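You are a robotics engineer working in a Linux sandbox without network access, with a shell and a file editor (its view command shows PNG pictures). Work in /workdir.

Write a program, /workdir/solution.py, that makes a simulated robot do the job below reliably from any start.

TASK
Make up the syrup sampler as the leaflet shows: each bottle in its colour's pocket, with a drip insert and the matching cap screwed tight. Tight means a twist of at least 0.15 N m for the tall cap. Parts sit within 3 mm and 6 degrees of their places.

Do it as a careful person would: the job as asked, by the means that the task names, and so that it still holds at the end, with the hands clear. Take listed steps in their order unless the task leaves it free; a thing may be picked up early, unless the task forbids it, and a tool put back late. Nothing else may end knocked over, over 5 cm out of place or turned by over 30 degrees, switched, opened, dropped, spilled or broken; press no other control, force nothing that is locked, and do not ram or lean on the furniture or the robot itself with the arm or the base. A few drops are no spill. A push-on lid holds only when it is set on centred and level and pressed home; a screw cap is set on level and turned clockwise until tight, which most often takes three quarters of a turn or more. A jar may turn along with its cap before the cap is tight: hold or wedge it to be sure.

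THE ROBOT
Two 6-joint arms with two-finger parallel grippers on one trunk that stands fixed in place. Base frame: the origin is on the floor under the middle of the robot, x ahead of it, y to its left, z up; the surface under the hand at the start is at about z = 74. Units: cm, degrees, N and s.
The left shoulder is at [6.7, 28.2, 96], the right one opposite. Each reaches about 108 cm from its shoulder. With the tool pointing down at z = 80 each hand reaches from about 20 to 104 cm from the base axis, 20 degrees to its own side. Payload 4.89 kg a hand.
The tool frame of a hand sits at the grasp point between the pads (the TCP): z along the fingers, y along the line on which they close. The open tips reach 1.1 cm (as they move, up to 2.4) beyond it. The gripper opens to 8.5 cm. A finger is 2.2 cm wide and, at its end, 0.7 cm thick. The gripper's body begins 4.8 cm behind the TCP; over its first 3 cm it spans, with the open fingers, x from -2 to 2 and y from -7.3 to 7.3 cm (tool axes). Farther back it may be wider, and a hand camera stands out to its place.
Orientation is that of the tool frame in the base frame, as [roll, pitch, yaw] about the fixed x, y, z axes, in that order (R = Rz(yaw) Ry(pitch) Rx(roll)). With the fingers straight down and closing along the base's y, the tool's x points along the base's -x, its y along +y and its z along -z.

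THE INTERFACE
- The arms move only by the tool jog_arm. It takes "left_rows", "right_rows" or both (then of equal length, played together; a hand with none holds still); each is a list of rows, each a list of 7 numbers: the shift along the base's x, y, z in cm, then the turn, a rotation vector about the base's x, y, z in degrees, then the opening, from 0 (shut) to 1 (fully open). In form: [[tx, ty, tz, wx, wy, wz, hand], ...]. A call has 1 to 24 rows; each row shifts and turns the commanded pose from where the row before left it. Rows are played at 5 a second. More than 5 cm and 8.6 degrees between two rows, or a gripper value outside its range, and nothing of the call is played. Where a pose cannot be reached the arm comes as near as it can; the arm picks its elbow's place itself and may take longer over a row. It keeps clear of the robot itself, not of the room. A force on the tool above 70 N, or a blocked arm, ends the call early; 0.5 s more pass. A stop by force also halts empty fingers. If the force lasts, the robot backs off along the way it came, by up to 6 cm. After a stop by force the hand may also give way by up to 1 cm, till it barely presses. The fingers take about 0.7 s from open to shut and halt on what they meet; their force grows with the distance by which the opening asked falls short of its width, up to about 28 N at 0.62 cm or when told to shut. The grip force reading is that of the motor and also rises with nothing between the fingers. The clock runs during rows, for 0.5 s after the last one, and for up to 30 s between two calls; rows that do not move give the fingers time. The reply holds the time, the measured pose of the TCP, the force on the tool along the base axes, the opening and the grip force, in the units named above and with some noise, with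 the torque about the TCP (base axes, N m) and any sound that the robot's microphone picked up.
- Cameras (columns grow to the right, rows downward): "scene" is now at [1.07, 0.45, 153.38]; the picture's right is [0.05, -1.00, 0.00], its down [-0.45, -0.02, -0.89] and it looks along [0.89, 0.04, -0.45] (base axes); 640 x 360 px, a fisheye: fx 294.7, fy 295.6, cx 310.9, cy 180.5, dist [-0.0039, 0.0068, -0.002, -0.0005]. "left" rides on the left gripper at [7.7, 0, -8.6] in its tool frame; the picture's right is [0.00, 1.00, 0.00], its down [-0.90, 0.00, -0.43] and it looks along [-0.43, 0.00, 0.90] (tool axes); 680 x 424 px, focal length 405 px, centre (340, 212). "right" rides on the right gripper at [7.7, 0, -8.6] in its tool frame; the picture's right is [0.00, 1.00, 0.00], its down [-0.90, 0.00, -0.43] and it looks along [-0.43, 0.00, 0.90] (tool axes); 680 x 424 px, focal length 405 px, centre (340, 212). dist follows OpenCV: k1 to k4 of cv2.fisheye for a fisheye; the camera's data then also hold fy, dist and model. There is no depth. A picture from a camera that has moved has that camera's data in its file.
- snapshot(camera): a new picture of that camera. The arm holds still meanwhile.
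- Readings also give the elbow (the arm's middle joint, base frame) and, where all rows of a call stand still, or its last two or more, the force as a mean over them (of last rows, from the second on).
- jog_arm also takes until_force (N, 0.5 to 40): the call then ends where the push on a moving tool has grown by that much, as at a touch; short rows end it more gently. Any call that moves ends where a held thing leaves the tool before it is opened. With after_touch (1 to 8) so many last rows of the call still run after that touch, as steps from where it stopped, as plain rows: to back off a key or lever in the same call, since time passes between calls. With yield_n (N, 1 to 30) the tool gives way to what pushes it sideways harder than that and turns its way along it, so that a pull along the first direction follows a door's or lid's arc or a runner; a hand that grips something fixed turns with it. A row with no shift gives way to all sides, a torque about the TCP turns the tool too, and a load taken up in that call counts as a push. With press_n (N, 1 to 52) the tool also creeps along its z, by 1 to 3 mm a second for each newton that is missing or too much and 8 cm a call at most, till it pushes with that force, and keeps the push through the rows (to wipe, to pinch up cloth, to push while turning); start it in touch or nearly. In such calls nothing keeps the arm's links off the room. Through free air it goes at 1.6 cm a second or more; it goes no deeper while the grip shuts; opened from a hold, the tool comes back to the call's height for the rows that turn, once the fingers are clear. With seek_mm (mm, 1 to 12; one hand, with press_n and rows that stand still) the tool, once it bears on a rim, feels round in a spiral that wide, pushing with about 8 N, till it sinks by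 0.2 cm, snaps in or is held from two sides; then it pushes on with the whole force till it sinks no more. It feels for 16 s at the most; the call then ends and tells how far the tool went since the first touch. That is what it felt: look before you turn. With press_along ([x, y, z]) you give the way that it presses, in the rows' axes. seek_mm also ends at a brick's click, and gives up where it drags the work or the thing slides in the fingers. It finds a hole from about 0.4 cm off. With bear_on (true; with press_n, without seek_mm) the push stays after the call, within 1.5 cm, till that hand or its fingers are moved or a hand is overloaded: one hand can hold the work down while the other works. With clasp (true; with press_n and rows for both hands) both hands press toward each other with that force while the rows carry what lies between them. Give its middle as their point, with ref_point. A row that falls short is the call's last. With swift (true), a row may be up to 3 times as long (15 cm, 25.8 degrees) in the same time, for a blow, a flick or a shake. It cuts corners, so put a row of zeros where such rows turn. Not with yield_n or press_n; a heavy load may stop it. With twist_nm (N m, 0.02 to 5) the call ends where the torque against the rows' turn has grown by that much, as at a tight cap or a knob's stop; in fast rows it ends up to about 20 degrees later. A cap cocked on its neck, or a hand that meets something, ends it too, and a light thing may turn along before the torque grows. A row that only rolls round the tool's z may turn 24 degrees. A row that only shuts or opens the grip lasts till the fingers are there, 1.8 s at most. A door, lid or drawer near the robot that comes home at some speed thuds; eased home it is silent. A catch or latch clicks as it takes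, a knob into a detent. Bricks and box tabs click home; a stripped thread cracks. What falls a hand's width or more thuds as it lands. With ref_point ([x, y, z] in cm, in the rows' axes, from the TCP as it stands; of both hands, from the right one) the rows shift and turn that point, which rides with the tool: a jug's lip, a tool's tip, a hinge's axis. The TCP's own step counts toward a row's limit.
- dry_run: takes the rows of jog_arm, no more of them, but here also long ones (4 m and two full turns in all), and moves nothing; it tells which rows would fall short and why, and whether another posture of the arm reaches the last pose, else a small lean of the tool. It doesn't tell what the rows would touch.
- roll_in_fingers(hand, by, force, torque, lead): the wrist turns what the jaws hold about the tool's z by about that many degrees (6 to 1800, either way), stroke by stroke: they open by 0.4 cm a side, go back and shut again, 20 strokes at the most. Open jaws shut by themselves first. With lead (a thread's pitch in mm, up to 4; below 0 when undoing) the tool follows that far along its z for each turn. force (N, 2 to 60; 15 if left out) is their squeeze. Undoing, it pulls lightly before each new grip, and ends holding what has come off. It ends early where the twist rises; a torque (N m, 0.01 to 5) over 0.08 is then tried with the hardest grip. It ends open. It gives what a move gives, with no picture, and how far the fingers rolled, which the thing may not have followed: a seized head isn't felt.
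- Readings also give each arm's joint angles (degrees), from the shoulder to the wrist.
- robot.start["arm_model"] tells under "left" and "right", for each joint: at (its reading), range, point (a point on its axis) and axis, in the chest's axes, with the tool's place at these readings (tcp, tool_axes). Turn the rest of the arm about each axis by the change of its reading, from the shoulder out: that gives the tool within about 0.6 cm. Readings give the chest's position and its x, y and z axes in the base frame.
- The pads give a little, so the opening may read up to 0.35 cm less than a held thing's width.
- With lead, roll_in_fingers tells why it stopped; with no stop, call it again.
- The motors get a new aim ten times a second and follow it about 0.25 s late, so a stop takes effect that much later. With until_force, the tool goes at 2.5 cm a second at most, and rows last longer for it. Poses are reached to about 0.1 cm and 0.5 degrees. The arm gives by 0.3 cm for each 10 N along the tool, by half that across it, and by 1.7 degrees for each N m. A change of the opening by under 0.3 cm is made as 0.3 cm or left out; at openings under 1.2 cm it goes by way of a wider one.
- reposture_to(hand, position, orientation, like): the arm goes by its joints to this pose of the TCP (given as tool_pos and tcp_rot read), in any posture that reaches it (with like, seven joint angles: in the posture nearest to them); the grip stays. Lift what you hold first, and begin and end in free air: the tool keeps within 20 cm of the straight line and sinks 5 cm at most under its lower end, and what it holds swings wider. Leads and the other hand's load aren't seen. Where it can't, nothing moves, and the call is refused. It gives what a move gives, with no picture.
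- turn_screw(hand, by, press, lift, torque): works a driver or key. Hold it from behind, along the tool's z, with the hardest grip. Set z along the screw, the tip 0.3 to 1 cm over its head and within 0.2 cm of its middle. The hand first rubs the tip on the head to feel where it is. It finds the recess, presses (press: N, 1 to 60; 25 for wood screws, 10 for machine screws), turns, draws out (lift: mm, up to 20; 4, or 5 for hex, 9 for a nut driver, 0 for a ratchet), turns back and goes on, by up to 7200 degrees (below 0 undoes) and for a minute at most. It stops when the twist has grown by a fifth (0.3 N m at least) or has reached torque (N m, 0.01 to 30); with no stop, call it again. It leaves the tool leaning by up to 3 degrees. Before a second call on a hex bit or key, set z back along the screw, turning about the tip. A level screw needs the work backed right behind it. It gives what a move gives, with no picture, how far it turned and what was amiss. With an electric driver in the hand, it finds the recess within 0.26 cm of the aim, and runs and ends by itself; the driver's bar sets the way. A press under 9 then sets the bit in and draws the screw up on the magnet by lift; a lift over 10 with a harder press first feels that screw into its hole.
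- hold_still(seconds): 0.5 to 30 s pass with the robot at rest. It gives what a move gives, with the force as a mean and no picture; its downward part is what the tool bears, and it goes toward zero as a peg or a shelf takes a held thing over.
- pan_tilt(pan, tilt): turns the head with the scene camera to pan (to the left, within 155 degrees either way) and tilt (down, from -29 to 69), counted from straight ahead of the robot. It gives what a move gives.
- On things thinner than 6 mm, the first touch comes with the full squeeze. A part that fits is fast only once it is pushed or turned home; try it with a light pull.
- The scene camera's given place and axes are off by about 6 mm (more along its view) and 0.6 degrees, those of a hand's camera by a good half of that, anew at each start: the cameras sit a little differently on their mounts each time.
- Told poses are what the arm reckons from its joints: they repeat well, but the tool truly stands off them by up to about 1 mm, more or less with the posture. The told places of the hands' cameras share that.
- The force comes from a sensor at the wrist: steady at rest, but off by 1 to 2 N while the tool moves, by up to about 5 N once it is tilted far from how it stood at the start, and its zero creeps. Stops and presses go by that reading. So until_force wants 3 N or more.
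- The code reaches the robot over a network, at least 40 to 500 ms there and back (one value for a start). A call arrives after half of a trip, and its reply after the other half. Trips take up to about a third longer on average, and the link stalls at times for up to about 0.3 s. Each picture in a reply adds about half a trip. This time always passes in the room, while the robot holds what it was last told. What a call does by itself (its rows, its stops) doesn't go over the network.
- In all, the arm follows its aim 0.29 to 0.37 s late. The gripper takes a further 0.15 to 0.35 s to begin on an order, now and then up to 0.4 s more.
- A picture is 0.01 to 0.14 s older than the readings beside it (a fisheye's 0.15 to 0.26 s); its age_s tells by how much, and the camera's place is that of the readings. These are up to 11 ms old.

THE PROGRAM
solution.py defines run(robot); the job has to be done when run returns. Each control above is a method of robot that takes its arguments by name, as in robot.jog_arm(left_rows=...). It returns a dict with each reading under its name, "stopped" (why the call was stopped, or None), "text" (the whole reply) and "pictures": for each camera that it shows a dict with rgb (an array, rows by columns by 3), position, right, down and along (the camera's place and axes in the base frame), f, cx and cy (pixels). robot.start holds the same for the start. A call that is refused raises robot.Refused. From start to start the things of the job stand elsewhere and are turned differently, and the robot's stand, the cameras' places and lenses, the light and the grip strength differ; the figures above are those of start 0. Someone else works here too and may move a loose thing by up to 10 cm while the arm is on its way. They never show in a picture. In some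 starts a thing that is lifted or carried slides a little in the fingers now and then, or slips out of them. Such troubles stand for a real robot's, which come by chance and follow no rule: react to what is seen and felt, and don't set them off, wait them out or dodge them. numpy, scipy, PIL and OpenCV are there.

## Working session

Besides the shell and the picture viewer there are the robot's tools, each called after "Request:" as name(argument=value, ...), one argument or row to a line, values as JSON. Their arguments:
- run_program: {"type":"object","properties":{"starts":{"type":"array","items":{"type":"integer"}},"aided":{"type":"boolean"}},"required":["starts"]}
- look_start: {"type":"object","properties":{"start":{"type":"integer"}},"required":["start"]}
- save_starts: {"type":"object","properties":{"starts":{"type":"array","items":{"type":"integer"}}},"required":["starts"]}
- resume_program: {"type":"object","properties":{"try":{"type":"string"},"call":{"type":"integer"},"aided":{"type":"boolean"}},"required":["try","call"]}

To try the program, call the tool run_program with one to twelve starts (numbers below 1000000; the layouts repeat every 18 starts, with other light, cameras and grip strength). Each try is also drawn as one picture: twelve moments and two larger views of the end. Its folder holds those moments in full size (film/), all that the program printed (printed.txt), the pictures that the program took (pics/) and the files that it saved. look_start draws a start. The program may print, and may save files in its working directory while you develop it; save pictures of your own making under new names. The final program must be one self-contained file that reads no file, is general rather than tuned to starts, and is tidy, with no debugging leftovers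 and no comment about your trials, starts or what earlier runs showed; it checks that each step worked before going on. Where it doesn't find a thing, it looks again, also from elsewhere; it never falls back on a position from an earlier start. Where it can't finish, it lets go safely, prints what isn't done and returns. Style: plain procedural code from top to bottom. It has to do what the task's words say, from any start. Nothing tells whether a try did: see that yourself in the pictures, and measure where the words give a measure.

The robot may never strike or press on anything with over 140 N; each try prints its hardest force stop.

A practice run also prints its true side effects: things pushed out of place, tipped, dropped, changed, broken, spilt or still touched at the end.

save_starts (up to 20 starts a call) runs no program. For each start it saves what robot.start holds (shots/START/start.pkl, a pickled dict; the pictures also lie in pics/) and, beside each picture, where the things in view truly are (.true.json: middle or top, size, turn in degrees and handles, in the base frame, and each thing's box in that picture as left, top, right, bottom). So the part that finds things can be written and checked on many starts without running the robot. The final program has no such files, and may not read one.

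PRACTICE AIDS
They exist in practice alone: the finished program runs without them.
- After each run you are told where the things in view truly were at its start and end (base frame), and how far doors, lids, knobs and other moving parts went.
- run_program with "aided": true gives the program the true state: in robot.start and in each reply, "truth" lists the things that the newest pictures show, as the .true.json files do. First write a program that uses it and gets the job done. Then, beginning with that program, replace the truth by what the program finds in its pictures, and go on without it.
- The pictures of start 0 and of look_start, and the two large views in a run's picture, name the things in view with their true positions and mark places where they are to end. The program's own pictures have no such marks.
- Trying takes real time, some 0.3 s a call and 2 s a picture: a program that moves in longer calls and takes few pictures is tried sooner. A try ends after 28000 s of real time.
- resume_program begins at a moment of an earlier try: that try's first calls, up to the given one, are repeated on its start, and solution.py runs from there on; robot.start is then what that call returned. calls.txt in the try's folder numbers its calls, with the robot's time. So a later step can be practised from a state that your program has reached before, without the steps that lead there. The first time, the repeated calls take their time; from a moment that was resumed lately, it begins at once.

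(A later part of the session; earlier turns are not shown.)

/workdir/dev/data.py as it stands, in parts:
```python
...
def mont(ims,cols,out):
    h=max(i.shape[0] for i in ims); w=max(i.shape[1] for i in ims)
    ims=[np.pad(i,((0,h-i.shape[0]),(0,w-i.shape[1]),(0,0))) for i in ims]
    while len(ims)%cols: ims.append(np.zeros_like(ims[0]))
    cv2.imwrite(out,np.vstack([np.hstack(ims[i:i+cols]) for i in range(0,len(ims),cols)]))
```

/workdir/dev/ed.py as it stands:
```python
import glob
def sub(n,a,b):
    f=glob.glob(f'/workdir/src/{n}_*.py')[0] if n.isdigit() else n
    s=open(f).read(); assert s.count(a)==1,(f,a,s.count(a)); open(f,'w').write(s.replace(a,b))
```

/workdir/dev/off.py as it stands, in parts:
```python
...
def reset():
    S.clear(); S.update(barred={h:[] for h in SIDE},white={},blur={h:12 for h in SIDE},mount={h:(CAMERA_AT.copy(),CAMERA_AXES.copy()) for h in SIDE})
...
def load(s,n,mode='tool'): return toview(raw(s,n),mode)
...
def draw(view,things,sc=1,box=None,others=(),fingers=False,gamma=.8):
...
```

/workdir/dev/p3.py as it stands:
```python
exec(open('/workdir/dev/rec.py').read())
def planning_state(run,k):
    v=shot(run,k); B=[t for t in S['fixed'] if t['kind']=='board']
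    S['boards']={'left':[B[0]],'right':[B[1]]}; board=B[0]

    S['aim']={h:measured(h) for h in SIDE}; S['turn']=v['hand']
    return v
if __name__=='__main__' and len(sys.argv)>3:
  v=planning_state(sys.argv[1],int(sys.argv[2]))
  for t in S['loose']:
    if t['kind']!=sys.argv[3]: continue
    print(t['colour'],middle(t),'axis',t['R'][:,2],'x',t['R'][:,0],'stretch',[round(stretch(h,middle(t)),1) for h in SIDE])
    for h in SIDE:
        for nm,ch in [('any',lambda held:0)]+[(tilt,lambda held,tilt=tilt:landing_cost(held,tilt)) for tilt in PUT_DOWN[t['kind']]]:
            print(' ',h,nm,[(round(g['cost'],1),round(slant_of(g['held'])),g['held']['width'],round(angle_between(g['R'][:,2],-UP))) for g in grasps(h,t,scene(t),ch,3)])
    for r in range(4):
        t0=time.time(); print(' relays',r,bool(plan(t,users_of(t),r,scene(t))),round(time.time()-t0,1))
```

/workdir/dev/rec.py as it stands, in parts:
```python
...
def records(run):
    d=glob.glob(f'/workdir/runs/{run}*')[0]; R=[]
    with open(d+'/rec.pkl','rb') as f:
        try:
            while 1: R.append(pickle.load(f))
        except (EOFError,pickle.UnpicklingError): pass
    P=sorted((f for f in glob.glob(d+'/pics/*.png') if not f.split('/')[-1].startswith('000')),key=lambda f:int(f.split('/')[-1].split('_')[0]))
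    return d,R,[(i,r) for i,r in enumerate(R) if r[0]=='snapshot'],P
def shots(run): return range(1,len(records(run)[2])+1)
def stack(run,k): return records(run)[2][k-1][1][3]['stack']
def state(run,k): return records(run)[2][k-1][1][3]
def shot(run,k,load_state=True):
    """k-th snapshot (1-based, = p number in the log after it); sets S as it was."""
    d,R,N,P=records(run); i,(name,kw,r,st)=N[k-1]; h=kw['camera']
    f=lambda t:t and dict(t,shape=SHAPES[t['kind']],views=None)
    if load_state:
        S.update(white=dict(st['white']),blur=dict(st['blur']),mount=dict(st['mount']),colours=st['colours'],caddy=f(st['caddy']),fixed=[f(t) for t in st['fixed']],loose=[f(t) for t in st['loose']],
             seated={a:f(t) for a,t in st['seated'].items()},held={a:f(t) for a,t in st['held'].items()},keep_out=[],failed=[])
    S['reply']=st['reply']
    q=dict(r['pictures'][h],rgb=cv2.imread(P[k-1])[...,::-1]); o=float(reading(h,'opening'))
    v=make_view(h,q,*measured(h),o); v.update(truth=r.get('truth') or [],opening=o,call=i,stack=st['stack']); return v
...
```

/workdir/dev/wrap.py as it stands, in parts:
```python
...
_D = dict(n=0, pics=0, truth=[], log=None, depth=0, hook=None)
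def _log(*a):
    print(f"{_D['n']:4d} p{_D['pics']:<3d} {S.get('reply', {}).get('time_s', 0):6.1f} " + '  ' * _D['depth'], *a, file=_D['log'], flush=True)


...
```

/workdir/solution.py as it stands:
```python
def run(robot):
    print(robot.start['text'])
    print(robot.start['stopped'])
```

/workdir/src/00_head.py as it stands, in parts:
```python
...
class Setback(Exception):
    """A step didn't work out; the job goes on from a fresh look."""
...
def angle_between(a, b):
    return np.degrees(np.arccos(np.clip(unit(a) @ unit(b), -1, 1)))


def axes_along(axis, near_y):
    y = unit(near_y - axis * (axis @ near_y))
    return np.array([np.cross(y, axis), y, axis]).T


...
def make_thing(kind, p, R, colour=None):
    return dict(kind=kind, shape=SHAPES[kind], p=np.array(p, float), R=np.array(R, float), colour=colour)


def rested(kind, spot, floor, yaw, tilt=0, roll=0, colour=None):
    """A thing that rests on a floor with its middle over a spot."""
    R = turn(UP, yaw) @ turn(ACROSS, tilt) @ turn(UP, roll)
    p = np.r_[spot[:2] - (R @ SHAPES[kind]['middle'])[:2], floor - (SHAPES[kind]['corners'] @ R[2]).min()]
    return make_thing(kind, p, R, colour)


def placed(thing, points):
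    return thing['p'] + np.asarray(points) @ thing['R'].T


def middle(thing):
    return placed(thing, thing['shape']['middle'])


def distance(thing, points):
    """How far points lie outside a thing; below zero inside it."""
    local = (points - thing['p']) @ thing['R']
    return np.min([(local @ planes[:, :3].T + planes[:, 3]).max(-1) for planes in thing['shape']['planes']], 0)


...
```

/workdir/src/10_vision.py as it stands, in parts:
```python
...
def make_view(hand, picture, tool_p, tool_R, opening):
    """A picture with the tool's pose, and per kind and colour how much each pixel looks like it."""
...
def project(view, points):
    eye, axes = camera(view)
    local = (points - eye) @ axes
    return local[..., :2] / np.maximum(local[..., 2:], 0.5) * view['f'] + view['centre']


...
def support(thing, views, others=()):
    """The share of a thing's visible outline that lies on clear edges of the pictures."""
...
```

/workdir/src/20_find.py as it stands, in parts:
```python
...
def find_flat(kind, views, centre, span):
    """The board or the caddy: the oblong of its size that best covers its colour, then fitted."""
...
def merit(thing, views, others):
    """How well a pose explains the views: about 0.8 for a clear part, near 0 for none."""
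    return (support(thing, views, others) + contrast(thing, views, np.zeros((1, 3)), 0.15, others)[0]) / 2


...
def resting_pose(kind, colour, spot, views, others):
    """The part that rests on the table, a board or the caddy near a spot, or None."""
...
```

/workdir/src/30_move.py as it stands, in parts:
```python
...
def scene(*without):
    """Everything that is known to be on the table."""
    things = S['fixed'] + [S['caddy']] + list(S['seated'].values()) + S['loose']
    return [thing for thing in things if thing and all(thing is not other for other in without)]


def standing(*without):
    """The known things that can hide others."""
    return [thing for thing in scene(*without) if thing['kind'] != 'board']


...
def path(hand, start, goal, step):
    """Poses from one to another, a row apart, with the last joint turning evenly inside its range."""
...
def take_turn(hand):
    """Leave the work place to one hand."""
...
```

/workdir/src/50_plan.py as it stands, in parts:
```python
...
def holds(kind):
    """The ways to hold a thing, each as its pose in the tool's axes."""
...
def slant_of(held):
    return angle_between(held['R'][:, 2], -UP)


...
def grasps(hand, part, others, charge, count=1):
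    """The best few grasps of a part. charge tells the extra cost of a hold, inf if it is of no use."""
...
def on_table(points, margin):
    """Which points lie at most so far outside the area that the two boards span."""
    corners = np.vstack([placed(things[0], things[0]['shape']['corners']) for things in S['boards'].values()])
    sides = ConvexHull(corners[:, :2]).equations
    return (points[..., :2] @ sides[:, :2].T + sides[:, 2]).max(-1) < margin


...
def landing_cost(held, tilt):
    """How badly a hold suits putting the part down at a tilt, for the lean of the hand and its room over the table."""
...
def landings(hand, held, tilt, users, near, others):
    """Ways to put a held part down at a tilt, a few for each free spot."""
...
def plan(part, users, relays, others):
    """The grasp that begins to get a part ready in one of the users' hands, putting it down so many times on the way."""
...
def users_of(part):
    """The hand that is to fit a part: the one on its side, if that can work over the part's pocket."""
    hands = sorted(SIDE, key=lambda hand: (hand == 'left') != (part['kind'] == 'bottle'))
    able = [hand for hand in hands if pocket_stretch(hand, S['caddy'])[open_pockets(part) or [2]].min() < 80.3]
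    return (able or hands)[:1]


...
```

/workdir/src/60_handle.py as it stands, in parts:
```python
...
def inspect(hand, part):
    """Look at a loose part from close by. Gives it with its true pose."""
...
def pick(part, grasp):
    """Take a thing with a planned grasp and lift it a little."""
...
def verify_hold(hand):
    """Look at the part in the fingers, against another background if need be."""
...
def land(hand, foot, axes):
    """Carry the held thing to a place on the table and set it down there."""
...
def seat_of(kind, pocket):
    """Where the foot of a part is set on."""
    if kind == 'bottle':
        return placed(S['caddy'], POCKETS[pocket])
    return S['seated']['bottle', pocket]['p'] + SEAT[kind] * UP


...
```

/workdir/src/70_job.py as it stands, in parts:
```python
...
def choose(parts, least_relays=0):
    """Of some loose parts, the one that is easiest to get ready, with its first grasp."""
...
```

```bash
cd /workdir && cat > dev/u1.py <<'E'
exec(open('/workdir/dev/rec.py').read())
import json
D='/workdir/runs/019_start206/pics/'
def jv(n,o=8.5):
    f=glob.glob(D+f'{n:03d}_*.json')[0]; h=f.split('_')[-1][:-5]; j=json.load(open(f))
    M=Rot.from_matrix(np.array([j['right'],j['down'],j['along']]).T).as_matrix(); R=M@CAMERA_AXES.T; p=np.array(j['position'])-R@CAMERA_AT
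    return make_view(h,dict(j,rgb=cv2.imread(f[:-4]+'png')[...,::-1]),p,R,o)
reset()
ns=[int(f.split('/')[-1][:3]) for f in sorted(glob.glob(D+'*_right.json'))][1:7]
vs=[jv(n) for n in ns]; print(ns,[v['p'] for v in vs])
cad=find_flat('caddy',vs[:1],np.array([72,8,TABLE]),30)
fit([cad],vs,SLIDING,reaches=(1.2,1.2,1.2,.8,.5,.3,.3,.15),with_mount=True); fit([cad],vs,SLIDING,reaches=(.3,.15,.15,.08,.08),with_mount=True); S['blur']['right']=3
print(cad['p'],[round(support(cad,[v]),2) for v in vs])
board=rested('board',np.array([68.5,-23.3,74]),74,-1)
SETS=[((463,466),[62.9,-25.6]),((484,487),[62.9,-25.6]),((517,520),[65.9,-27.8]),((453,456,459),[62.9,-25.6]),((509,511,513),[65.9,-27.8])]
if __name__=='__main__':
  ims=[]
  for ns,xy in SETS:
    vs=[jv(n) for n in ns]; out=[]
    for tilt in (0,180):
        t=rested('insert',np.r_[xy,0],74.8,0,tilt); fit([t],vs,[1,1,.1,2,2,20]); out.append((tilt,middle(t),round(support(t,vs),2),round(merit(t,vs,[]),2)))
        ims.append(draw(vs[0],[t],3,(project(vs[0],middle(t)),(50,50))))
    ims.append(draw(vs[0],[],3,(project(vs[0],middle(t)),(50,50))))
    print(ns,out)
  mont(ims,6,'/workdir/tmp/a.png')
E
python3 dev/u1.py
```

```text
[47, 50, 52, 56, 60, 64] [array([ 49.96,   8.08, 114.11]), array([72.93, 11.78, 93.55]), array([72.96, 11.81, 93.43]), array([72.92, 11.79, 93.44]), array([72.88, 11.89, 85.5 ]), array([72.87, 11.85, 85.47])]
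[73.22 12.08 74.  ] [0.77, 0.9, 0.95, 0.96, 0.96, 0.92]
(463, 466) [(0, array([ 62.94, -25.58,  76.24]), 0.57, 0.7), (180, array([ 62.88, -25.59,  76.06]), 0.78, 0.88)]
(484, 487) [(0, array([ 62.95, -25.63,  76.18]), 0.5, 0.62), (180, array([ 62.85, -25.6 ,  76.09]), 0.78, 0.88)]
(517, 520) [(0, array([ 65.95, -27.86,  76.21]), 0.55, 0.67), (180, array([ 65.86, -27.86,  76.1 ]), 0.81, 0.89)]
(453, 456, 459) [(0, array([ 62.85, -25.62,  76.16]), 0.62, 0.65), (180, array([ 62.86, -25.63,  76.01]), 0.85, 0.9)]
(509, 511, 513) [(0, array([ 65.93, -27.92,  76.17]), 0.69, 0.71), (180, array([ 65.87, -27.9 ,  76.  ]), 0.84, 0.88)]
```

View /workdir/tmp/a.png

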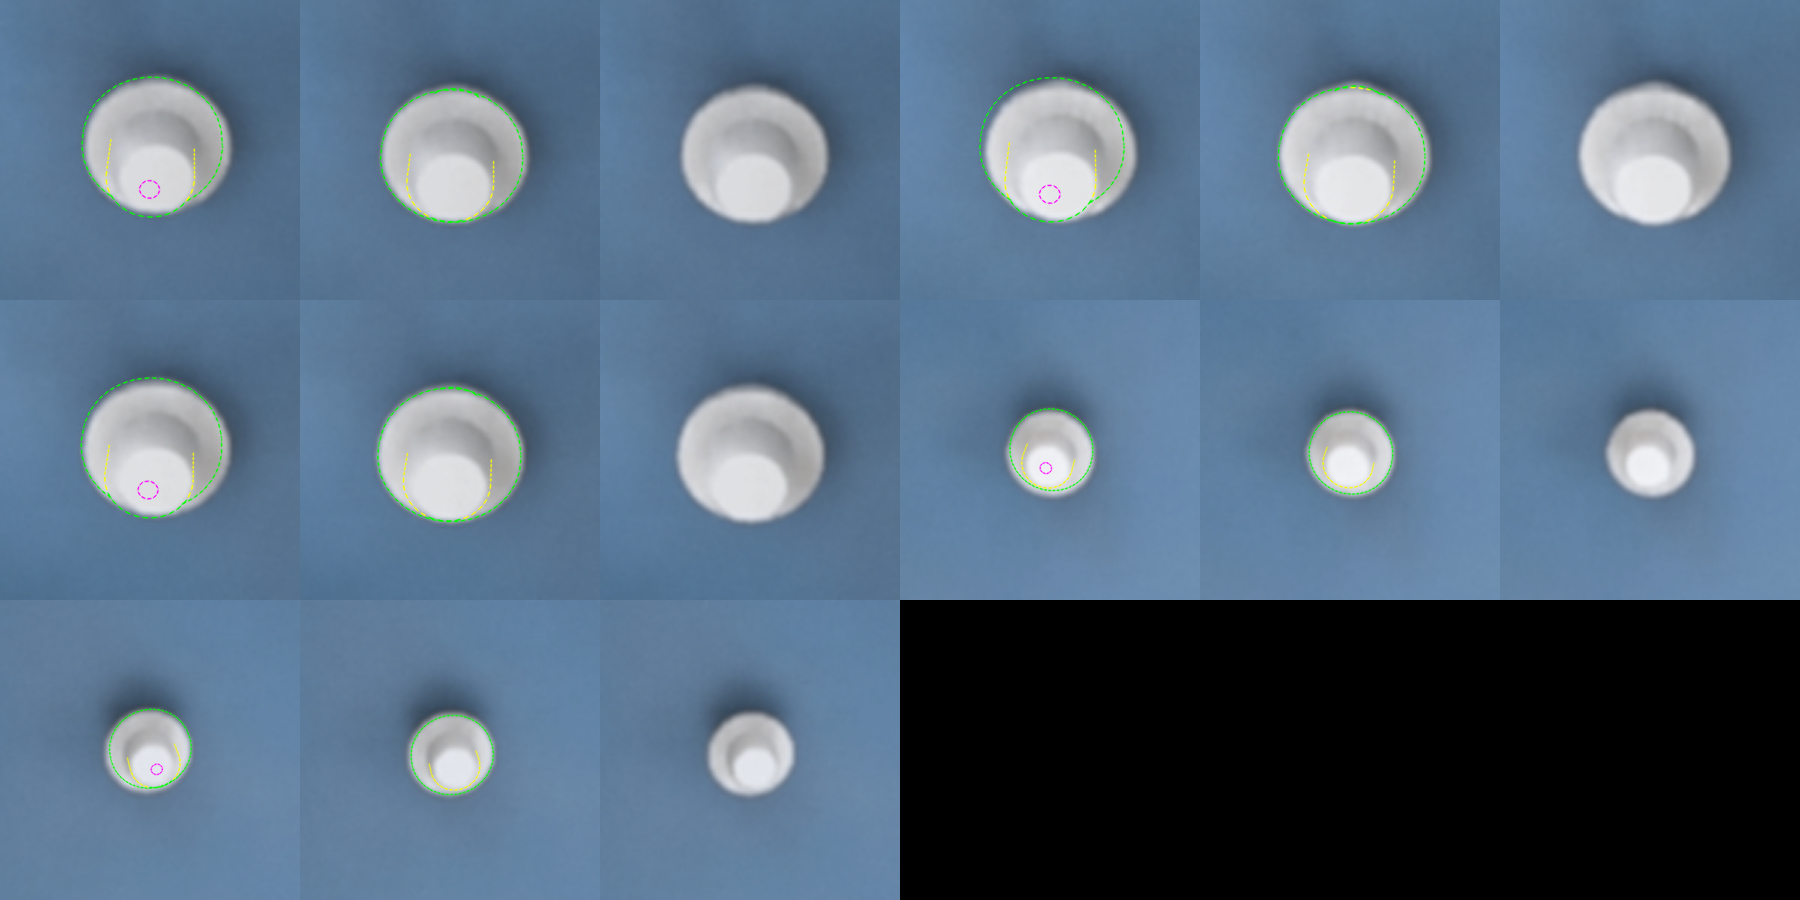

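```bash
cd /workdir && cat > /tmp/e.py <<'E'
import sys; sys.path.insert(0,'dev')
from ed import sub
sub('00',"(62, 0, 360), (111, 0, 360)],","(62, 0, 360), (111, 0, 360), (180, 0, 1)],")
E
python3 /tmp/e.py; sed -i "s/keep_out=\[\],failed=\[\])/keep_out=[],failed=[],barred={h:[] for h in SIDE})/" dev/rec.py; ls runs | tr '\n' ' '; nproc
cat > dev/u2.py <<'E'
exec(open('/workdir/dev/p3.py').read().split("if __name__")[0])
from multiprocessing import Pool
def one(run):
    out=[]; ks=list(shots(run))
    for k in ks[:-1]:
        st,st2=state(run,k),state(run,k+1)
        ins=sum(a[0]=='insert' for a in st['seated']); bot=sum(a[0]=='bottle' for a in st['seated'])
        if bot<5 or ins==5 or k>1 and stack(run,k-1)==st['stack'] or st2['stack']!=st['stack']: continue
        if 'inspect' in st['stack']:
            vs=[shot(run,k),shot(run,k+1)]; c=np.mean([v['p']+6.5*v['R'][:,2] for v in vs],0)
            L=[t for t in S['loose'] if t['kind']=='insert']
            if not L: continue
            t=min(L,key=lambda t:np.linalg.norm((middle(t)-c)[:2])); oth=scene(t)
            new=resting_pose('insert',None,middle(t),vs,oth)
            flip=dict(t,p=placed(t,2.4*UP),R=t['R']*[1,-1,-1]); fit([flip],vs,[1,1,.1,2,2,20],standing(t))
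            out.append(('rest',run,k,round(angle_between(t['R'][:,2],UP)),new and round(angle_between(new['R'][:,2],UP)),new and round(new['merit'],2),round(merit(flip,vs,standing(t)),2)))
        if 'examine' in st['stack']:
            vs=[shot(run,k),shot(run,k+1)]; c=np.mean([v['p'] for v in vs],0)
            i=min(range(5),key=lambda i:np.linalg.norm((S['seated']['bottle',i]['p']-c)[:2]))
            due=make_thing('insert',seat_of('insert',i),S['caddy']['R']); m=[]
            for part in (due,dict(due,p=due['p']+2*UP,R=due['R']*[1,-1,-1])):
                fit([part],vs,[.3,.3,.3,4,4,2],standing(),reaches=(.5,.5,.3,.3,.15,.15,.08)); m.append(round(merit(part,vs,standing()),2))
            out.append(('exam',run,k,*m))
    return out
RUNS=[d.split('/')[-1] for d in sorted(glob.glob('/workdir/runs/01[678]*')) if glob.glob(d+'/rec.pkl')]
A=sum(Pool(4).map(one,RUNS),[])
R=[a for a in A if a[0]=='rest']; X=[a for a in A if a[0]=='exam']
print(len(R),len(X))
for a in R:
    if a[4] is None or abs(a[3]-a[4])>20 or a[5]-a[6]<0.06: print(a)
for a in X:
    if a[3]-a[4]<0.08: print(a)
print(np.percentile([a[3]-a[4] for a in X],[0,5,50,100]))
E
timeout 570 python3 dev/u2.py
```

```text
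002_start0 003_start0 004_start0 005_start0 006_start0 007_start0 008_start19 008_start21 008_start22 008_start23 009_start20 009_start24 009_start25 009_start26 009_start27 009_start28 009_start29 009_start31 009_start32 009_start33 009_start34 009_start35 010_start0 010_start30 010_start34 011_start30 012_start30 013_start30 014_start30 015_start108 015_start109 015_start110 015_start111 015_start112 015_start113 015_start114 015_start115 015_start116 015_start117 015_start118 015_start119 016_start120 016_start121 016_start122 016_start123 016_start124 016_start125 016_start127 016_start129 016_start135 017_start138 017_start139 017_start140 017_start141 017_start142 017_start143 017_start144 017_start146 017_start147 017_start148 018_start160 018_start161 018_start162 018_start163 018_start164 018_start165 018_start166 018_start167 019_start200 019_start201 019_start202 019_start203 019_start204 019_start205 019_start206 019_start207 019_start208 020_start206 021_start200 021_start206 022_start206 023_start206 024_start206 025_start206 026_start206 2
230 136
('rest', '016_start135', 84, 0, None, None, 0.01)
('rest', '018_start161', 128, 61, None, None, 0.0)
('rest', '018_start166', 85, 0, None, None, 0.71)
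('exam', '016_start121', 74, 0.84, 0.8)
('exam', '016_start121', 90, 0.86, 0.78)
('exam', '016_start121', 106, 0.84, 0.76)
('exam', '016_start122', 74, 0.8, 0.73)
('exam', '016_start122', 82, 0.8, 0.77)
('exam', '016_start122', 90, 0.78, 0.71)
('exam', '016_start122', 98, 0.78, 0.74)
('exam', '016_start122', 106, 0.8, 0.75)
('exam', '016_start123', 93, 0.24, 0.26)
('exam', '016_start124', 91, 0.88, 0.8)
('exam', '016_start124', 107, 0.87, 0.79)
('exam', '016_start124', 120, 0.86, 0.78)
('exam', '016_start125', 86, 0.83, 0.78)
('exam', '016_start125', 118, 0.84, 0.79)
('exam', '016_start127', 74, 0.83, 0.75)
('exam', '016_start127', 98, 0.84, 0.76)
('exam', '016_start129', 181, 0.82, 0.76)
('exam', '016_start129', 189, 0.82, 0.74)
('exam', '016_start129', 197, 0.82, 0.74)
('exam', '016_start129', 205, 0.8, 0.73)
('exam', '016_start135', 77, 0.33, 0.39)
('exam', '016_start135', 137, 0.86, 0.78)
('exam', '017_start138', 86, 0.88, 0.8)
('exam', '017_start138', 117, 0.21, 0.26)
('exam', '017_start140', 128, 0.88, 0.8)
('exam', '017_start140', 144, 0.88, 0.8)
('exam', '017_start141', 85, 0.19, 0.2)
('exam', '017_start141', 98, 0.85, 0.77)
('exam', '017_start141', 106, 0.85, 0.77)
('exam', '017_start141', 117, 0.24, 0.26)
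('exam', '017_start141', 133, 0.27, 0.34)
('exam', '017_start141', 151, 0.86, 0.78)
('exam', '017_start141', 164, 0.85, 0.77)
('exam', '017_start142', 145, 0.19, 0.22)
('exam', '017_start142', 166, 0.27, 0.31)
('exam', '017_start143', 121, 0.56, 0.61)
('exam', '017_start143', 210, 0.89, 0.81)
('exam', '017_start143', 313, 0.89, 0.81)
('exam', '017_start143', 321, 0.89, 0.81)
('exam', '017_start144', 97, 0.17, 0.21)
('exam', '017_start144', 114, 0.84, 0.78)
('exam', '017_start144', 126, 0.81, 0.76)
('exam', '017_start144', 134, 0.83, 0.77)
('exam', '017_start144', 142, 0.82, 0.76)
('exam', '017_start144', 161, 0.84, 0.8)
('exam', '017_start147', 89, 0.85, 0.79)
('exam', '017_start147', 132, 0.81, 0.76)
('exam', '018_start161', 76, 0.87, 0.79)
('exam', '018_start161', 98, 0.19, 0.21)
('exam', '018_start161', 109, 0.87, 0.79)
('exam', '018_start161', 123, 0.17, 0.22)
('exam', '018_start161', 157, 0.17, 0.23)
('exam', '018_start162', 135, 0.17, 0.21)
('exam', '018_start163', 108, 0.19, 0.23)
('exam', '018_start163', 141, 0.17, 0.22)
('exam', '018_start164', 92, 0.18, 0.22)
('exam', '018_start164', 103, 0.18, 0.21)
('exam', '018_start164', 122, 0.83, 0.75)
('exam', '018_start165', 115, 0.16, 0.21)
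('exam', '018_start165', 134, 0.18, 0.23)
('exam', '018_start165', 150, 0.89, 0.81)
('exam', '018_start166', 80, 0.65, 0.7)
('exam', '018_start166', 99, 0.19, 0.22)
('exam', '018_start166', 108, 0.16, 0.21)
('exam', '018_start167', 88, 0.16, 0.21)
('exam', '018_start167', 99, 0.18, 0.21)
('exam', '018_start167', 108, 0.14, 0.19)
('exam', '018_start167', 120, 0.22, 0.27)
('exam', '018_start167', 149, 0.18, 0.22)
[-0.07 -0.05  0.08  0.14]
```

```bash
cd /workdir && cat > dev/u3.py <<'E'
exec(open('/workdir/dev/p3.py').read().split("if __name__")[0])
rng=np.random.default_rng(int(sys.argv[1])); t00=time.time()
if len(sys.argv)>3: exec(sys.argv[3])
RUNS=[d.split('/')[-1] for d in sorted(glob.glob('/workdir/runs/016*'))]
for run in rng.permutation(RUNS):
    kind='insert'
    k=next(k for k in shots(run) if len(state(run,k)['seated'])==7 and not any(state(run,k)['held'].values()) and 'inspect' in stack(run,k))
    planning_state(run,k); old=next(t for t in S['loose'] if t['kind']==kind); S['loose']=[t for t in S['loose'] if t is not old]
    board=S['boards']['right'][0]
    for rep in range(3):
        while 1:
            spot=np.r_[(board['p']+rng.uniform(0,1)*(S['caddy']['p']-board['p']))[:2]+rng.normal(0,9,2),74]
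            out=(np.abs((spot-board['p'])@board['R'])[:2]-[16,11]).max()
            t=rested(kind,spot,74.8 if out<0 else 74,0,180,0); pts=placed(t,t['shape']['at'])+.02*UP
            if on_table(spot,4) and all(distance(o,pts).min()>0 for o in scene()): break
        S['loose'].append(t); t0=time.time()
        near=sorted((round(float(distance(o,pts).min()),1),o['kind']) for o in scene(t) if o['kind']!='board')[:2]
        for r in range(4):
            g=plan(t,users_of(t),r,scene(t))
            if g: break
        print(run[4:],middle(t),near,g and (r,g['hand'],round(slant_of(g['held'])),g['held']['width'],round(angle_between(g['R'][:,2],-UP)),round(g['cost'],1)),round(time.time()-t0),flush=True)
        S['loose'].pop()
    if time.time()-t00>float(sys.argv[2]): break
    records.cache_clear()
E
timeout 500 python3 dev/u3.py 1 200
```

```text
start129 [63.11  1.42 75.2 ] [(4.8, 'bottle'), (4.8, 'bottle')] None 1
start129 [70.05  0.77 75.2 ] [(3.2, 'caddy'), (4.7, 'bottle')] None 0
start129 [60.83 -1.34 75.2 ] [(5.5, 'bottle'), (5.7, 'bottle')] None 1
start120 [ 75.92 -13.48  76.  ] [(0.6, 'cap'), (2.9, 'ring')] None 1
start120 [67.05 -3.77 75.2 ] [(4.8, 'bottle'), (4.8, 'bottle')] None 1
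start120 [70.32 28.03 75.2 ] [(4.8, 'bottle'), (4.8, 'bottle')] None 1
start121 [58.11 14.93 75.2 ] [(2.1, 'caddy'), (3.5, 'bottle')] None 1
start121 [65.93  1.26 75.2 ] [(4.9, 'bottle'), (4.9, 'bottle')] None 1
start121 [63.88 -7.69 75.2 ] [(5.8, 'bottle'), (5.9, 'bottle')] None 1
start124 [ 66.35 -11.44  76.  ] [(2.7, 'ring'), (3.8, 'ring')] None 1
start124 [58.6   6.89 75.2 ] [(0.6, 'caddy'), (2.1, 'bottle')] None 1
start124 [71.19  0.15 75.2 ] [(4.8, 'bottle'), (4.8, 'bottle')] None 1
start122 [ 65.67 -14.7   75.2 ] [(0.8, 'caddy'), (2.3, 'bottle')] None 1
start122 [ 59.18 -20.32  76.  ] [(0.4, 'ring'), (2.3, 'cap')] None 1
start122 [ 64.82 -18.34  76.  ] [(1.8, 'caddy'), (2.3, 'ring')] None 1
start125 [56.04  2.51 75.2 ] [(4.9, 'bottle'), (4.9, 'bottle')] None 1
start125 [ 69.75 -18.46  76.  ] [(2.0, 'ring'), (3.6, 'cap')] None 1
start125 [57.    3.25 75.2 ] [(4.9, 'bottle'), (4.9, 'bottle')] None 1
start135 [ 66.81 -12.68  75.2 ] [(1.7, 'cap'), (5.6, 'cap')] None 1
start135 [67.14  2.04 75.2 ] [(3.2, 'caddy'), (4.6, 'bottle')] None 0
start135 [80.98 -8.86 75.2 ] [(3.1, 'cap'), (3.9, 'caddy')] None 0
start127 [72.01 -8.85 76.  ] [(2.6, 'ring'), (2.8, 'ring')] None 1
start127 [60.11 -4.   75.2 ] [(5.5, 'cap'), (6.3, 'bottle')] None 1
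start127 [80.45 -6.61 75.2 ] [(4.2, 'ring'), (4.8, 'bottle')] None 0
start123 [74.85  3.08 75.2 ] [(3.0, 'caddy'), (4.4, 'bottle')] None 0
start123 [ 61.69 -11.74  76.  ] [(0.9, 'ring'), (2.0, 'ring')] None 1
start123 [71.89 -1.14 75.2 ] [(4.9, 'bottle'), (4.9, 'bottle')] None 0
```

```bash
cd /workdir && cat > /tmp/q.py <<'E'
exec(open('/workdir/dev/rec.py').read())
for h in holds('insert'):
    if abs(h['p'][0]+ (h['R'][:,2]*[1.85 if h['width']<2 else 1.0])[0])<1e-6 and h['R'][0,2]>=0 and slant_of(h)>55:
        print(h['width'],h['cost'],round(slant_of(h)),[round(landing_cost(h,t),1) for t in (62,111)])
E
python3 /tmp/q.py; timeout 400 python3 dev/u3.py 1 150 "PUT_DOWN['insert']=(62,111)"
```

```text
2.04 2.0 150 [inf, inf]
2.04 2.0 140 [inf, inf]
2.04 2.0 130 [inf, inf]
2.04 2.0 120 [inf, 1.7]
2.04 2.0 110 [inf, 1.1]
2.04 2.0 100 [inf, inf]
2.04 2.0 90 [inf, inf]
2.04 2.0 80 [inf, inf]
2.04 2.0 70 [inf, inf]
2.04 2.0 60 [1.4, inf]
2.04 3.0 150 [inf, inf]
2.04 3.0 140 [inf, 2.0]
2.04 3.0 130 [inf, 1.3]
2.04 3.0 120 [inf, 0.5]
2.04 3.0 110 [inf, 0.0]
2.04 3.0 100 [inf, 0.6]
2.04 3.0 90 [inf, 1.4]
2.04 3.0 80 [1.4, 2.2]
2.04 3.0 70 [0.6, inf]
2.04 3.0 60 [0.2, inf]
start129 [63.11  1.42 75.2 ] [(4.8, 'bottle'), (4.8, 'bottle')] (2, 'right', 140, 2.04, 40, 5.8) 7
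start129 [70.05  0.77 75.2 ] [(3.2, 'caddy'), (4.7, 'bottle')] (2, 'right', 140, 2.04, 40, 6.0) 7
start129 [60.83 -1.34 75.2 ] [(5.5, 'bottle'), (5.7, 'bottle')] (2, 'right', 140, 2.04, 40, 5.8) 7
start120 [ 75.92 -13.48  76.  ] [(0.6, 'cap'), (2.9, 'ring')] (2, 'right', 150, 2.04, 30, 6.8) 5
start120 [67.05 -3.77 75.2 ] [(4.8, 'bottle'), (4.8, 'bottle')] (2, 'right', 140, 2.04, 40, 5.9) 6
start120 [70.32 28.03 75.2 ] [(4.8, 'bottle'), (4.8, 'bottle')] (2, 'right', 140, 2.04, 40, 7.2) 4
start121 [58.11 14.93 75.2 ] [(2.1, 'caddy'), (3.5, 'bottle')] (2, 'right', 140, 2.04, 40, 6.3) 6
start121 [65.93  1.26 75.2 ] [(4.9, 'bottle'), (4.9, 'bottle')] (2, 'right', 140, 2.04, 40, 6.0) 6
start121 [63.88 -7.69 75.2 ] [(5.8, 'bottle'), (5.9, 'bottle')] (2, 'right', 140, 2.04, 40, 5.8) 8
start124 [ 66.35 -11.44  76.  ] [(2.7, 'ring'), (3.8, 'ring')] (2, 'right', 140, 2.04, 40, 5.8) 8
start124 [58.6   6.89 75.2 ] [(0.6, 'caddy'), (2.1, 'bottle')] (2, 'right', 150, 2.04, 30, 7.2) 7
start124 [71.19  0.15 75.2 ] [(4.8, 'bottle'), (4.8, 'bottle')] (2, 'right', 140, 2.04, 40, 6.0) 7
start122 [ 65.67 -14.7   75.2 ] [(0.8, 'caddy'), (2.3, 'bottle')] (2, 'right', 120, 2.04, 60, 8.7) 5
start122 [ 59.18 -20.32  76.  ] [(0.4, 'ring'), (2.3, 'cap')] (2, 'right', 150, 2.04, 30, 9.0) 5
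start122 [ 64.82 -18.34  76.  ] [(1.8, 'caddy'), (2.3, 'ring')] (2, 'right', 140, 2.04, 40, 6.1) 8
start125 [56.04  2.51 75.2 ] [(4.9, 'bottle'), (4.9, 'bottle')] (2, 'right', 140, 2.04, 40, 5.8) 7
start125 [ 69.75 -18.46  76.  ] [(2.0, 'ring'), (3.6, 'cap')] (2, 'right', 140, 2.04, 40, 6.1) 8
start125 [57.    3.25 75.2 ] [(4.9, 'bottle'), (4.9, 'bottle')] (2, 'right', 140, 2.04, 40, 5.8) 7
start135 [ 66.81 -12.68  75.2 ] [(1.7, 'cap'), (5.6, 'cap')] (2, 'right', 140, 2.04, 40, 6.2) 6
start135 [67.14  2.04 75.2 ] [(3.2, 'caddy'), (4.6, 'bottle')] (2, 'right', 140, 2.04, 40, 6.0) 7
start135 [80.98 -8.86 75.2 ] [(3.1, 'cap'), (3.9, 'caddy')] (2, 'right', 150, 2.04, 30, 6.4) 5
start127 [72.01 -8.85 76.  ] [(2.6, 'ring'), (2.8, 'ring')] (2, 'right', 140, 2.04, 40, 5.9) 7
start127 [60.11 -4.   75.2 ] [(5.5, 'cap'), (6.3, 'bottle')] (2, 'right', 140, 2.04, 40, 5.9) 7
start127 [80.45 -6.61 75.2 ] [(4.2, 'ring'), (4.8, 'bottle')] (2, 'right', 120, 2.04, 60, 7.6) 3
```

```bash
cd /workdir && python3 - <<'E'
import sys; sys.path.insert(0,'dev')
from ed import sub
sub('00',"'insert': (62,), 'cap'","'insert': (62, 111), 'cap'")
E
cat dev/build.sh; ls dev; cat dev/stress.py | head -60; cat dev/lg.sh
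```

```text
#!/bin/bash
# build.sh [dev|stress]
cd /workdir; cat src/*.py > solution.py
if [ -n "$1" ]; then cat dev/wrap.py >> solution.py; fi
if [ "$1" = stress ]; then cat dev/stress.py >> solution.py; fi
python3 -m py_compile solution.py && wc -l solution.py
a1.py
a2.py
a3.py
base.py
build.sh
c1.py
c2.py
c3.py
data.py
ed.py
ends.py
final.py
g1.py
k1.py
k2.py
l1.py
lg.sh
lint.py
m1.py
m2.py
m3.py
mont.py
off.py
p1.py
p2.py
p3.py
probe.py
rec.py
s1.py
s2.py
s3.py
stress.py
sum.py
t1.py
t10.py
t11.py
t2.py
t3.py
t4.py
t5.py
t6.py
t7.py
t8.py
t9.py
u1.py
u2.py
u3.py
v1.py
wrap.py
x1.py
y1.py


# ================================================================ stress: drops, forced redo
_rng = np.random.default_rng()
_follow, _examine, _screw_on = follow, examine, screw_on
_D.update(drops=0, caps=0, screws=0)
_DROP = dict(bottle=0.10, insert=0.25, cap=0.25)


def follow(hand, poses, **stops):
    held = S['held'][hand]
    names = [f.name for f in _tb.extract_stack()]
    if held and 'hover' in names and 'travel' in names and len(poses) > 11 and _D['drops'] < 3 and _rng.random() < _DROP[held['kind']]:
        _D['drops'] += 1
        k = int(_rng.integers(1, len(poses) - 3))
        _follow(hand, poses[:k])
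        S['held'][hand] = None
        S['grip'][hand] = (held['width'] + 0.8) / 8.45
        _follow(hand, poses[k:k + 2])
        _log('DROP', held['kind'], measured(hand)[0], k, len(poses))
        S['grip'][hand] = 0.0
        _follow(hand, [S['aim'][hand]] * 2)
        raise Setback('the part was dropped')
    return _follow(hand, poses, **stops)


def examine(hand, kind, pocket):
    part, state = _examine(hand, kind, pocket)
    if kind == 'cap' and state == 'home':
        _D['caps'] += 1
        if _D['caps'] == 1:
            _log('FORCE undo')
            state = 'crooked'
    return part, state


_fit_next, _DRAG = fit_next, int(_rng.integers(0, 14))


def fit_next(kind):
    if len(S['seated']) == _DRAG and not _D.get('dragged'):
        _D['dragged'] = 1
        _log('FORCE drag')
        drag_caddy(rested('cap', placed(S['caddy'], [_rng.uniform(-10, 10), 4.7 * _rng.choice([-1, 1]), 0]), TABLE, 0))
    return _fit_next(kind)
#!/bin/bash
# lg.sh run from to [pattern]
awk -v a=$2 -v b=$3 '$1>=a && $1<=b' /workdir/runs/$1*/log.txt | grep -E "${4:-.}" | sed -E 's/\([0-9.]+s\)//; s/ +/ /g; s/\[ /[/g; s/ \]/]/g; s/\/None//; s/ m0.00//; s/ None//; s/\[.stopped in row ([0-9]+) \([a-z]+ hand\): (.{0,30}).*/ STOP\1 \2/; s/axis //; s/check_held -> /held /; s/until_force/uf/' | cut -c1-${W:-170}
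```

```bash
cd /workdir && cat > dev/flip.py <<'E'


# ================================================================ practice: stand an insert on its nozzle first
_fit_next = fit_next


def fit_next(kind):
    if kind == 'insert' and _D.get('flips', 0) < 2 and len(S['seated']) == 5 + 2 * _D.get('flips', 0):
        _D['flips'] = _D.get('flips', 0) + 1
        hand = 'right'
        part, _ = choose([t for t in S['loose'] if t['kind'] == 'insert'])
        take_turn(hand)
        for _ in range(5):
            part = inspect(hand, part)
            now = angle_between(part['R'][:, 2], UP)
            _log('FLIP tilt now', now)
            if now > 170:
                break
            tilt = 62 if now < 30 else 111 if now < 90 else 180
            found = grasps(hand, part, scene(part), lambda held: landing_cost(held, tilt), 1)
            if not found:
                _log('FLIP no grasp')
                break
            pick(part, found[0])
            verify_hold(hand)
            landing = next(landings(hand, S['held'][hand], tilt, [hand], S['aim'][hand][0], scene()), None)
            if not landing:
                raise Setback('FLIP no landing')
            part = dict(land(hand, landing['part']['p'], axes_along(landing['part']['R'][:, 2], landing['R'][:, 1])), merit=0)
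            S['loose'].append(part)
    return _fit_next(kind)
E
dev/build.sh dev && cat dev/flip.py >> solution.py && python3 -m py_compile solution.py && tail -30 dev/wrap.py
```

```text
2043 solution.py
_trace('calibrate', None, lambda r, h: f"{h} mount {S['mount'][h][0] - CAMERA_AT} {_th(S['caddy'])} leaflet {S['leaflet'] and (S['leaflet']['p'], S['leaflet']['R'][:, 0])}")
_trace('read_pockets', None, lambda r, v: (S['colours'], S['caddy']['R'][:, 0], [u['yaw'] for u in _D['truth'] if 'caddy' in u['name']]))
_trace('survey_board', None, lambda r, h: f"{S['boards'][h][0]['p']} rings {len(S['boards'][h]) - 1}" + ''.join('\n' + ' ' * 24 + _th(t) for t in S['loose'] if h == 'right' or 1))
_trace('check_caddy', None, lambda r, h: _th(S['caddy']))
_trace('inspect', None, lambda r, h, p: f"{_th(r)} was {middle(p)}; loose {len(S['loose'])}")
_trace('pick', lambda p, g: f"{p['kind']} {g['hand']} cost {g['cost']:.1f} slant {slant_of(g['held']):.0f} lean {angle_between(g['R'][:, 2], -UP):.0f} roll {roll_of(g['hand'], g['p'], g['R']):.0f} open {g['opening']:.1f}", lambda r, p, g: _hd(g['hand']))
_trace('check_held', None, lambda r, h, v: f"{r} {_hd(h)} sup {support(in_world(S['held'][h], v['p'], v['R']), [v]):.2f}")
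_trace('creep', None, lambda r, h, *a: f"{r:.2f} F {reading(h, 'ft_force')}")
_trace('land', lambda h, f, a: f'{f} tilt {angle_between(a[:, 2], UP):.0f}')
_trace('set_in', lambda h, i: f'{i} {S["colours"][i]}')
_trace('hover', None, lambda r, h, i: f"roll {roll_of(h, *S['aim'][h]):.0f} {_th(S['seated'].get(('bottle', i)) or S['caddy'])}")
_trace('screw_on', lambda h, i, c: i, lambda r, h, i, c: f"{r:.2f}", True)
_trace('confirm', None, lambda r, h: r)
_trace('examine', None, lambda r, h, k, i: f'{_th(r[0])} {r[1]}')
_trace('feel_in', None, lambda r, h: S['reply']['text'][-1:], True)
_trace('screw_again', lambda h, i, c, u: u, None, True)
_trace('drag_caddy', lambda p: _th(p), lambda r, p: r, True)
_trace('find_astray', None, lambda r, k, c, *a: f'{k} {c} {_th(r)}')
_trace('set_down_as_held', lambda h: '')
_run = run


def run(robot):
    _D.update(n=0, pics=0, depth=0, log=open('log.txt', 'w') if not _D.get('out') else _D['out'])
    try:
        _run(_Robot(robot))
    except BaseException:
        _log(_tb.format_exc())
        raise
    _log('END missing', missing())
```

Request:
run_program(
  starts=[206,209,211],
  aided=true,
)

```text
start 206: the program ran to its end; ended at 2075 s after 928 calls; force stops 0; side effects: none; picture: runs/027_start206/film.png
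truly, at the start (base frame, cm): sampler caddy middle [73.2, 12.1, 75.7], turned -3.0 degrees; square vanilla bottle middle [72.8, 39.7, 79.1], turned -13.0 degrees; drip insert middle [61.2, -36.3, 74.9], turned 126.0 degrees; square cherry bottle middle [65.8, 45.4, 79.1], turned -18.0 degrees; drip insert middle [56.5, -32.4, 76.0], turned -94.0 degrees; square mint bottle middle [84.6, 42.9, 79.1], turned -16.0 degrees; drip insert middle [62.1, -21.1, 76.0], turned 143.0 degrees; square lavender bottle middle [59.7, 42.3, 79.1], turned 166.0 degrees; drip insert middle [84.9, -37.4, 74.9], turned -39.0 degrees; square ginger bottle middle [72.4, 31.0, 79.1], turned 48.0 degrees; drip insert middle [79.5, -24.0, 76.0], turned 115.0 degrees; tall cap middle [72.7, -12.5, 76.3], turned 70.0 degrees; tall cap middle [66.0, -9.7, 75.4], turned 2.0 degrees; tall cap middle [73.7, -21.9, 76.3], turned -166.0 degrees; tall cap middle [77.6, -13.5, 76.3], turned -77.0 degrees; tall cap middle [59.7, -14.8, 76.3], turned 37.0 degrees
truly, at the end (base frame, cm): sampler caddy middle [63.9, 6.8, 75.7], turned -3.0 degrees; square vanilla bottle middle [52.7, 7.5, 79.1], turned 173.0 degrees; square cherry bottle middle [58.3, 7.2, 79.1], turned 174.0 degrees; square mint bottle middle [63.9, 6.8, 79.1], turned 174.0 degrees; square lavender bottle middle [69.5, 6.5, 79.1], turned -7.0 degrees; square ginger bottle middle [75.1, 6.2, 79.1], turned -7.0 degrees; tall cap middle [52.7, 7.5, 83.7], turned -127.0 degrees; tall cap middle [58.3, 7.2, 83.7], turned 7.0 degrees; tall cap middle [63.9, 6.8, 83.7], turned -39.0 degrees; tall cap middle [69.5, 6.5, 83.7], turned 96.0 degrees; tall cap middle [75.1, 6.2, 83.7], turned 164.0 degrees
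Setback: the insert is not where it was

start 209: the program ran to its end; ended at 2137 s after 893 calls; force stops 0; side effects: none; picture: runs/027_start209/film.png
truly, at the start (base frame, cm): sampler caddy middle [82.9, 2.8, 75.7], turned 146.0 degrees; square vanilla bottle middle [84.7, 35.5, 79.1], turned -166.0 degrees; drip insert middle [70.6, -29.1, 76.0], turned -27.0 degrees; square cherry bottle middle [67.8, 38.6, 79.1], turned -72.0 degrees; drip insert middle [90.2, -23.9, 76.0], turned 179.0 degrees; square mint bottle middle [86.5, 26.5, 79.1], turned 11.0 degrees; drip insert middle [62.9, -38.2, 75.2], turned -84.0 degrees; square lavender bottle middle [74.4, 31.0, 79.1], turned 11.0 degrees; drip insert middle [77.6, -19.1, 76.0], turned 11.0 degrees; square ginger bottle middle [91.7, 33.7, 79.1], turned -154.0 degrees; drip insert middle [88.2, -33.0, 76.0], turned -55.0 degrees; tall cap middle [92.1, -42.2, 75.4], turned 180.0 degrees; tall cap middle [95.3, -18.3, 76.3], turned -131.0 degrees; tall cap middle [96.7, -25.1, 76.3], turned 94.0 degrees; tall cap middle [75.7, -31.3, 76.3], turned 3.0 degrees; tall cap middle [80.4, -36.1, 76.3], turned 142.0 degrees
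truly, at the end (base frame, cm): sampler caddy middle [71.5, 7.2, 75.7], turned 126.0 degrees; square vanilla bottle middle [78.1, -1.8, 79.1], turned -57.0 degrees; square cherry bottle middle [74.8, 2.7, 79.1], turned 33.0 degrees; square mint bottle middle [71.5, 7.2, 79.1], turned 123.0 degrees; square lavender bottle middle [68.2, 11.8, 79.1], turned 123.0 degrees; drip insert middle [68.2, 11.8, 83.7], turned -60.0 degrees; square ginger bottle middle [64.9, 16.3, 79.1], turned -57.0 degrees; tall cap middle [78.1, -1.8, 83.7], turned 74.0 degrees; tall cap middle [74.8, 2.7, 83.7], turned 19.0 degrees; tall cap middle [71.5, 7.2, 83.7], turned -98.0 degrees; tall cap middle [68.2, 11.8, 83.7], turned 167.0 degrees; tall cap middle [64.9, 16.3, 83.7], turned -20.0 degrees
Setback: FLIP no landing

start 211: the program ran to its end; ended at 1759 s after 783 calls; force stops 0; side effects: none; picture: runs/027_start211/film.png
truly, at the start (base frame, cm): sampler caddy middle [61.4, 13.3, 75.7], turned 27.0 degrees; square vanilla bottle middle [71.3, 43.1, 79.1], turned -87.0 degrees; drip insert middle [51.1, -31.4, 76.0], turned 169.0 degrees; square cherry bottle middle [69.9, 29.3, 79.1], turned -7.0 degrees; drip insert middle [72.4, -13.0, 76.0], turned 79.0 degrees; square mint bottle middle [79.7, 40.7, 79.1], turned 121.0 degrees; drip insert middle [60.2, -24.8, 76.0], turned 173.0 degrees; square lavender bottle middle [54.4, 40.3, 79.1], turned 73.0 degrees; drip insert middle [75.5, -27.9, 76.0], turned -151.0 degrees; square ginger bottle middle [66.6, 37.1, 79.1], turned 34.0 degrees; drip insert middle [50.5, -12.8, 76.0], turned -46.0 degrees; tall cap middle [68.4, -34.1, 76.3], turned -157.0 degrees; tall cap middle [57.8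, -37.2, 75.4], turned -6.0 degrees; tall cap middle [49.0, -19.4, 76.3], turned -124.0 degrees; tall cap middle [58.9, -29.5, 76.3], turned -66.0 degrees; tall cap middle [79.3, -13.5, 76.3], turned -154.0 degrees
truly, at the end (base frame, cm): sampler caddy middle [59.5, 8.5, 75.7], turned 26.0 degrees; square vanilla bottle middle [49.4, 3.5, 79.1], turned 113.0 degrees; square cherry bottle middle [54.5, 6.0, 79.1], turned -157.0 degrees; square mint bottle middle [59.5, 8.5, 79.1], turned 113.0 degrees; square lavender bottle middle [64.5, 11.0, 79.1], turned -67.0 degrees; square ginger bottle middle [69.5, 13.5, 79.1], turned 23.0 degrees; drip insert middle [54.5, 6.0, 83.7], turned -161.0 degrees; tall cap middle [49.4, 3.5, 83.7], turned 14.0 degrees; tall cap middle [54.5, 6.0, 83.7], turned -134.0 degrees; tall cap middle [59.5, 8.5, 83.7], turned 31.0 degrees; tall cap middle [64.5, 11.0, 83.7], turned 108.0 degrees; tall cap middle [69.5, 13.5, 83.7], turned 3.0 degrees
Setback: the insert is not where it was
Setback: the part has turned in the fingers
```

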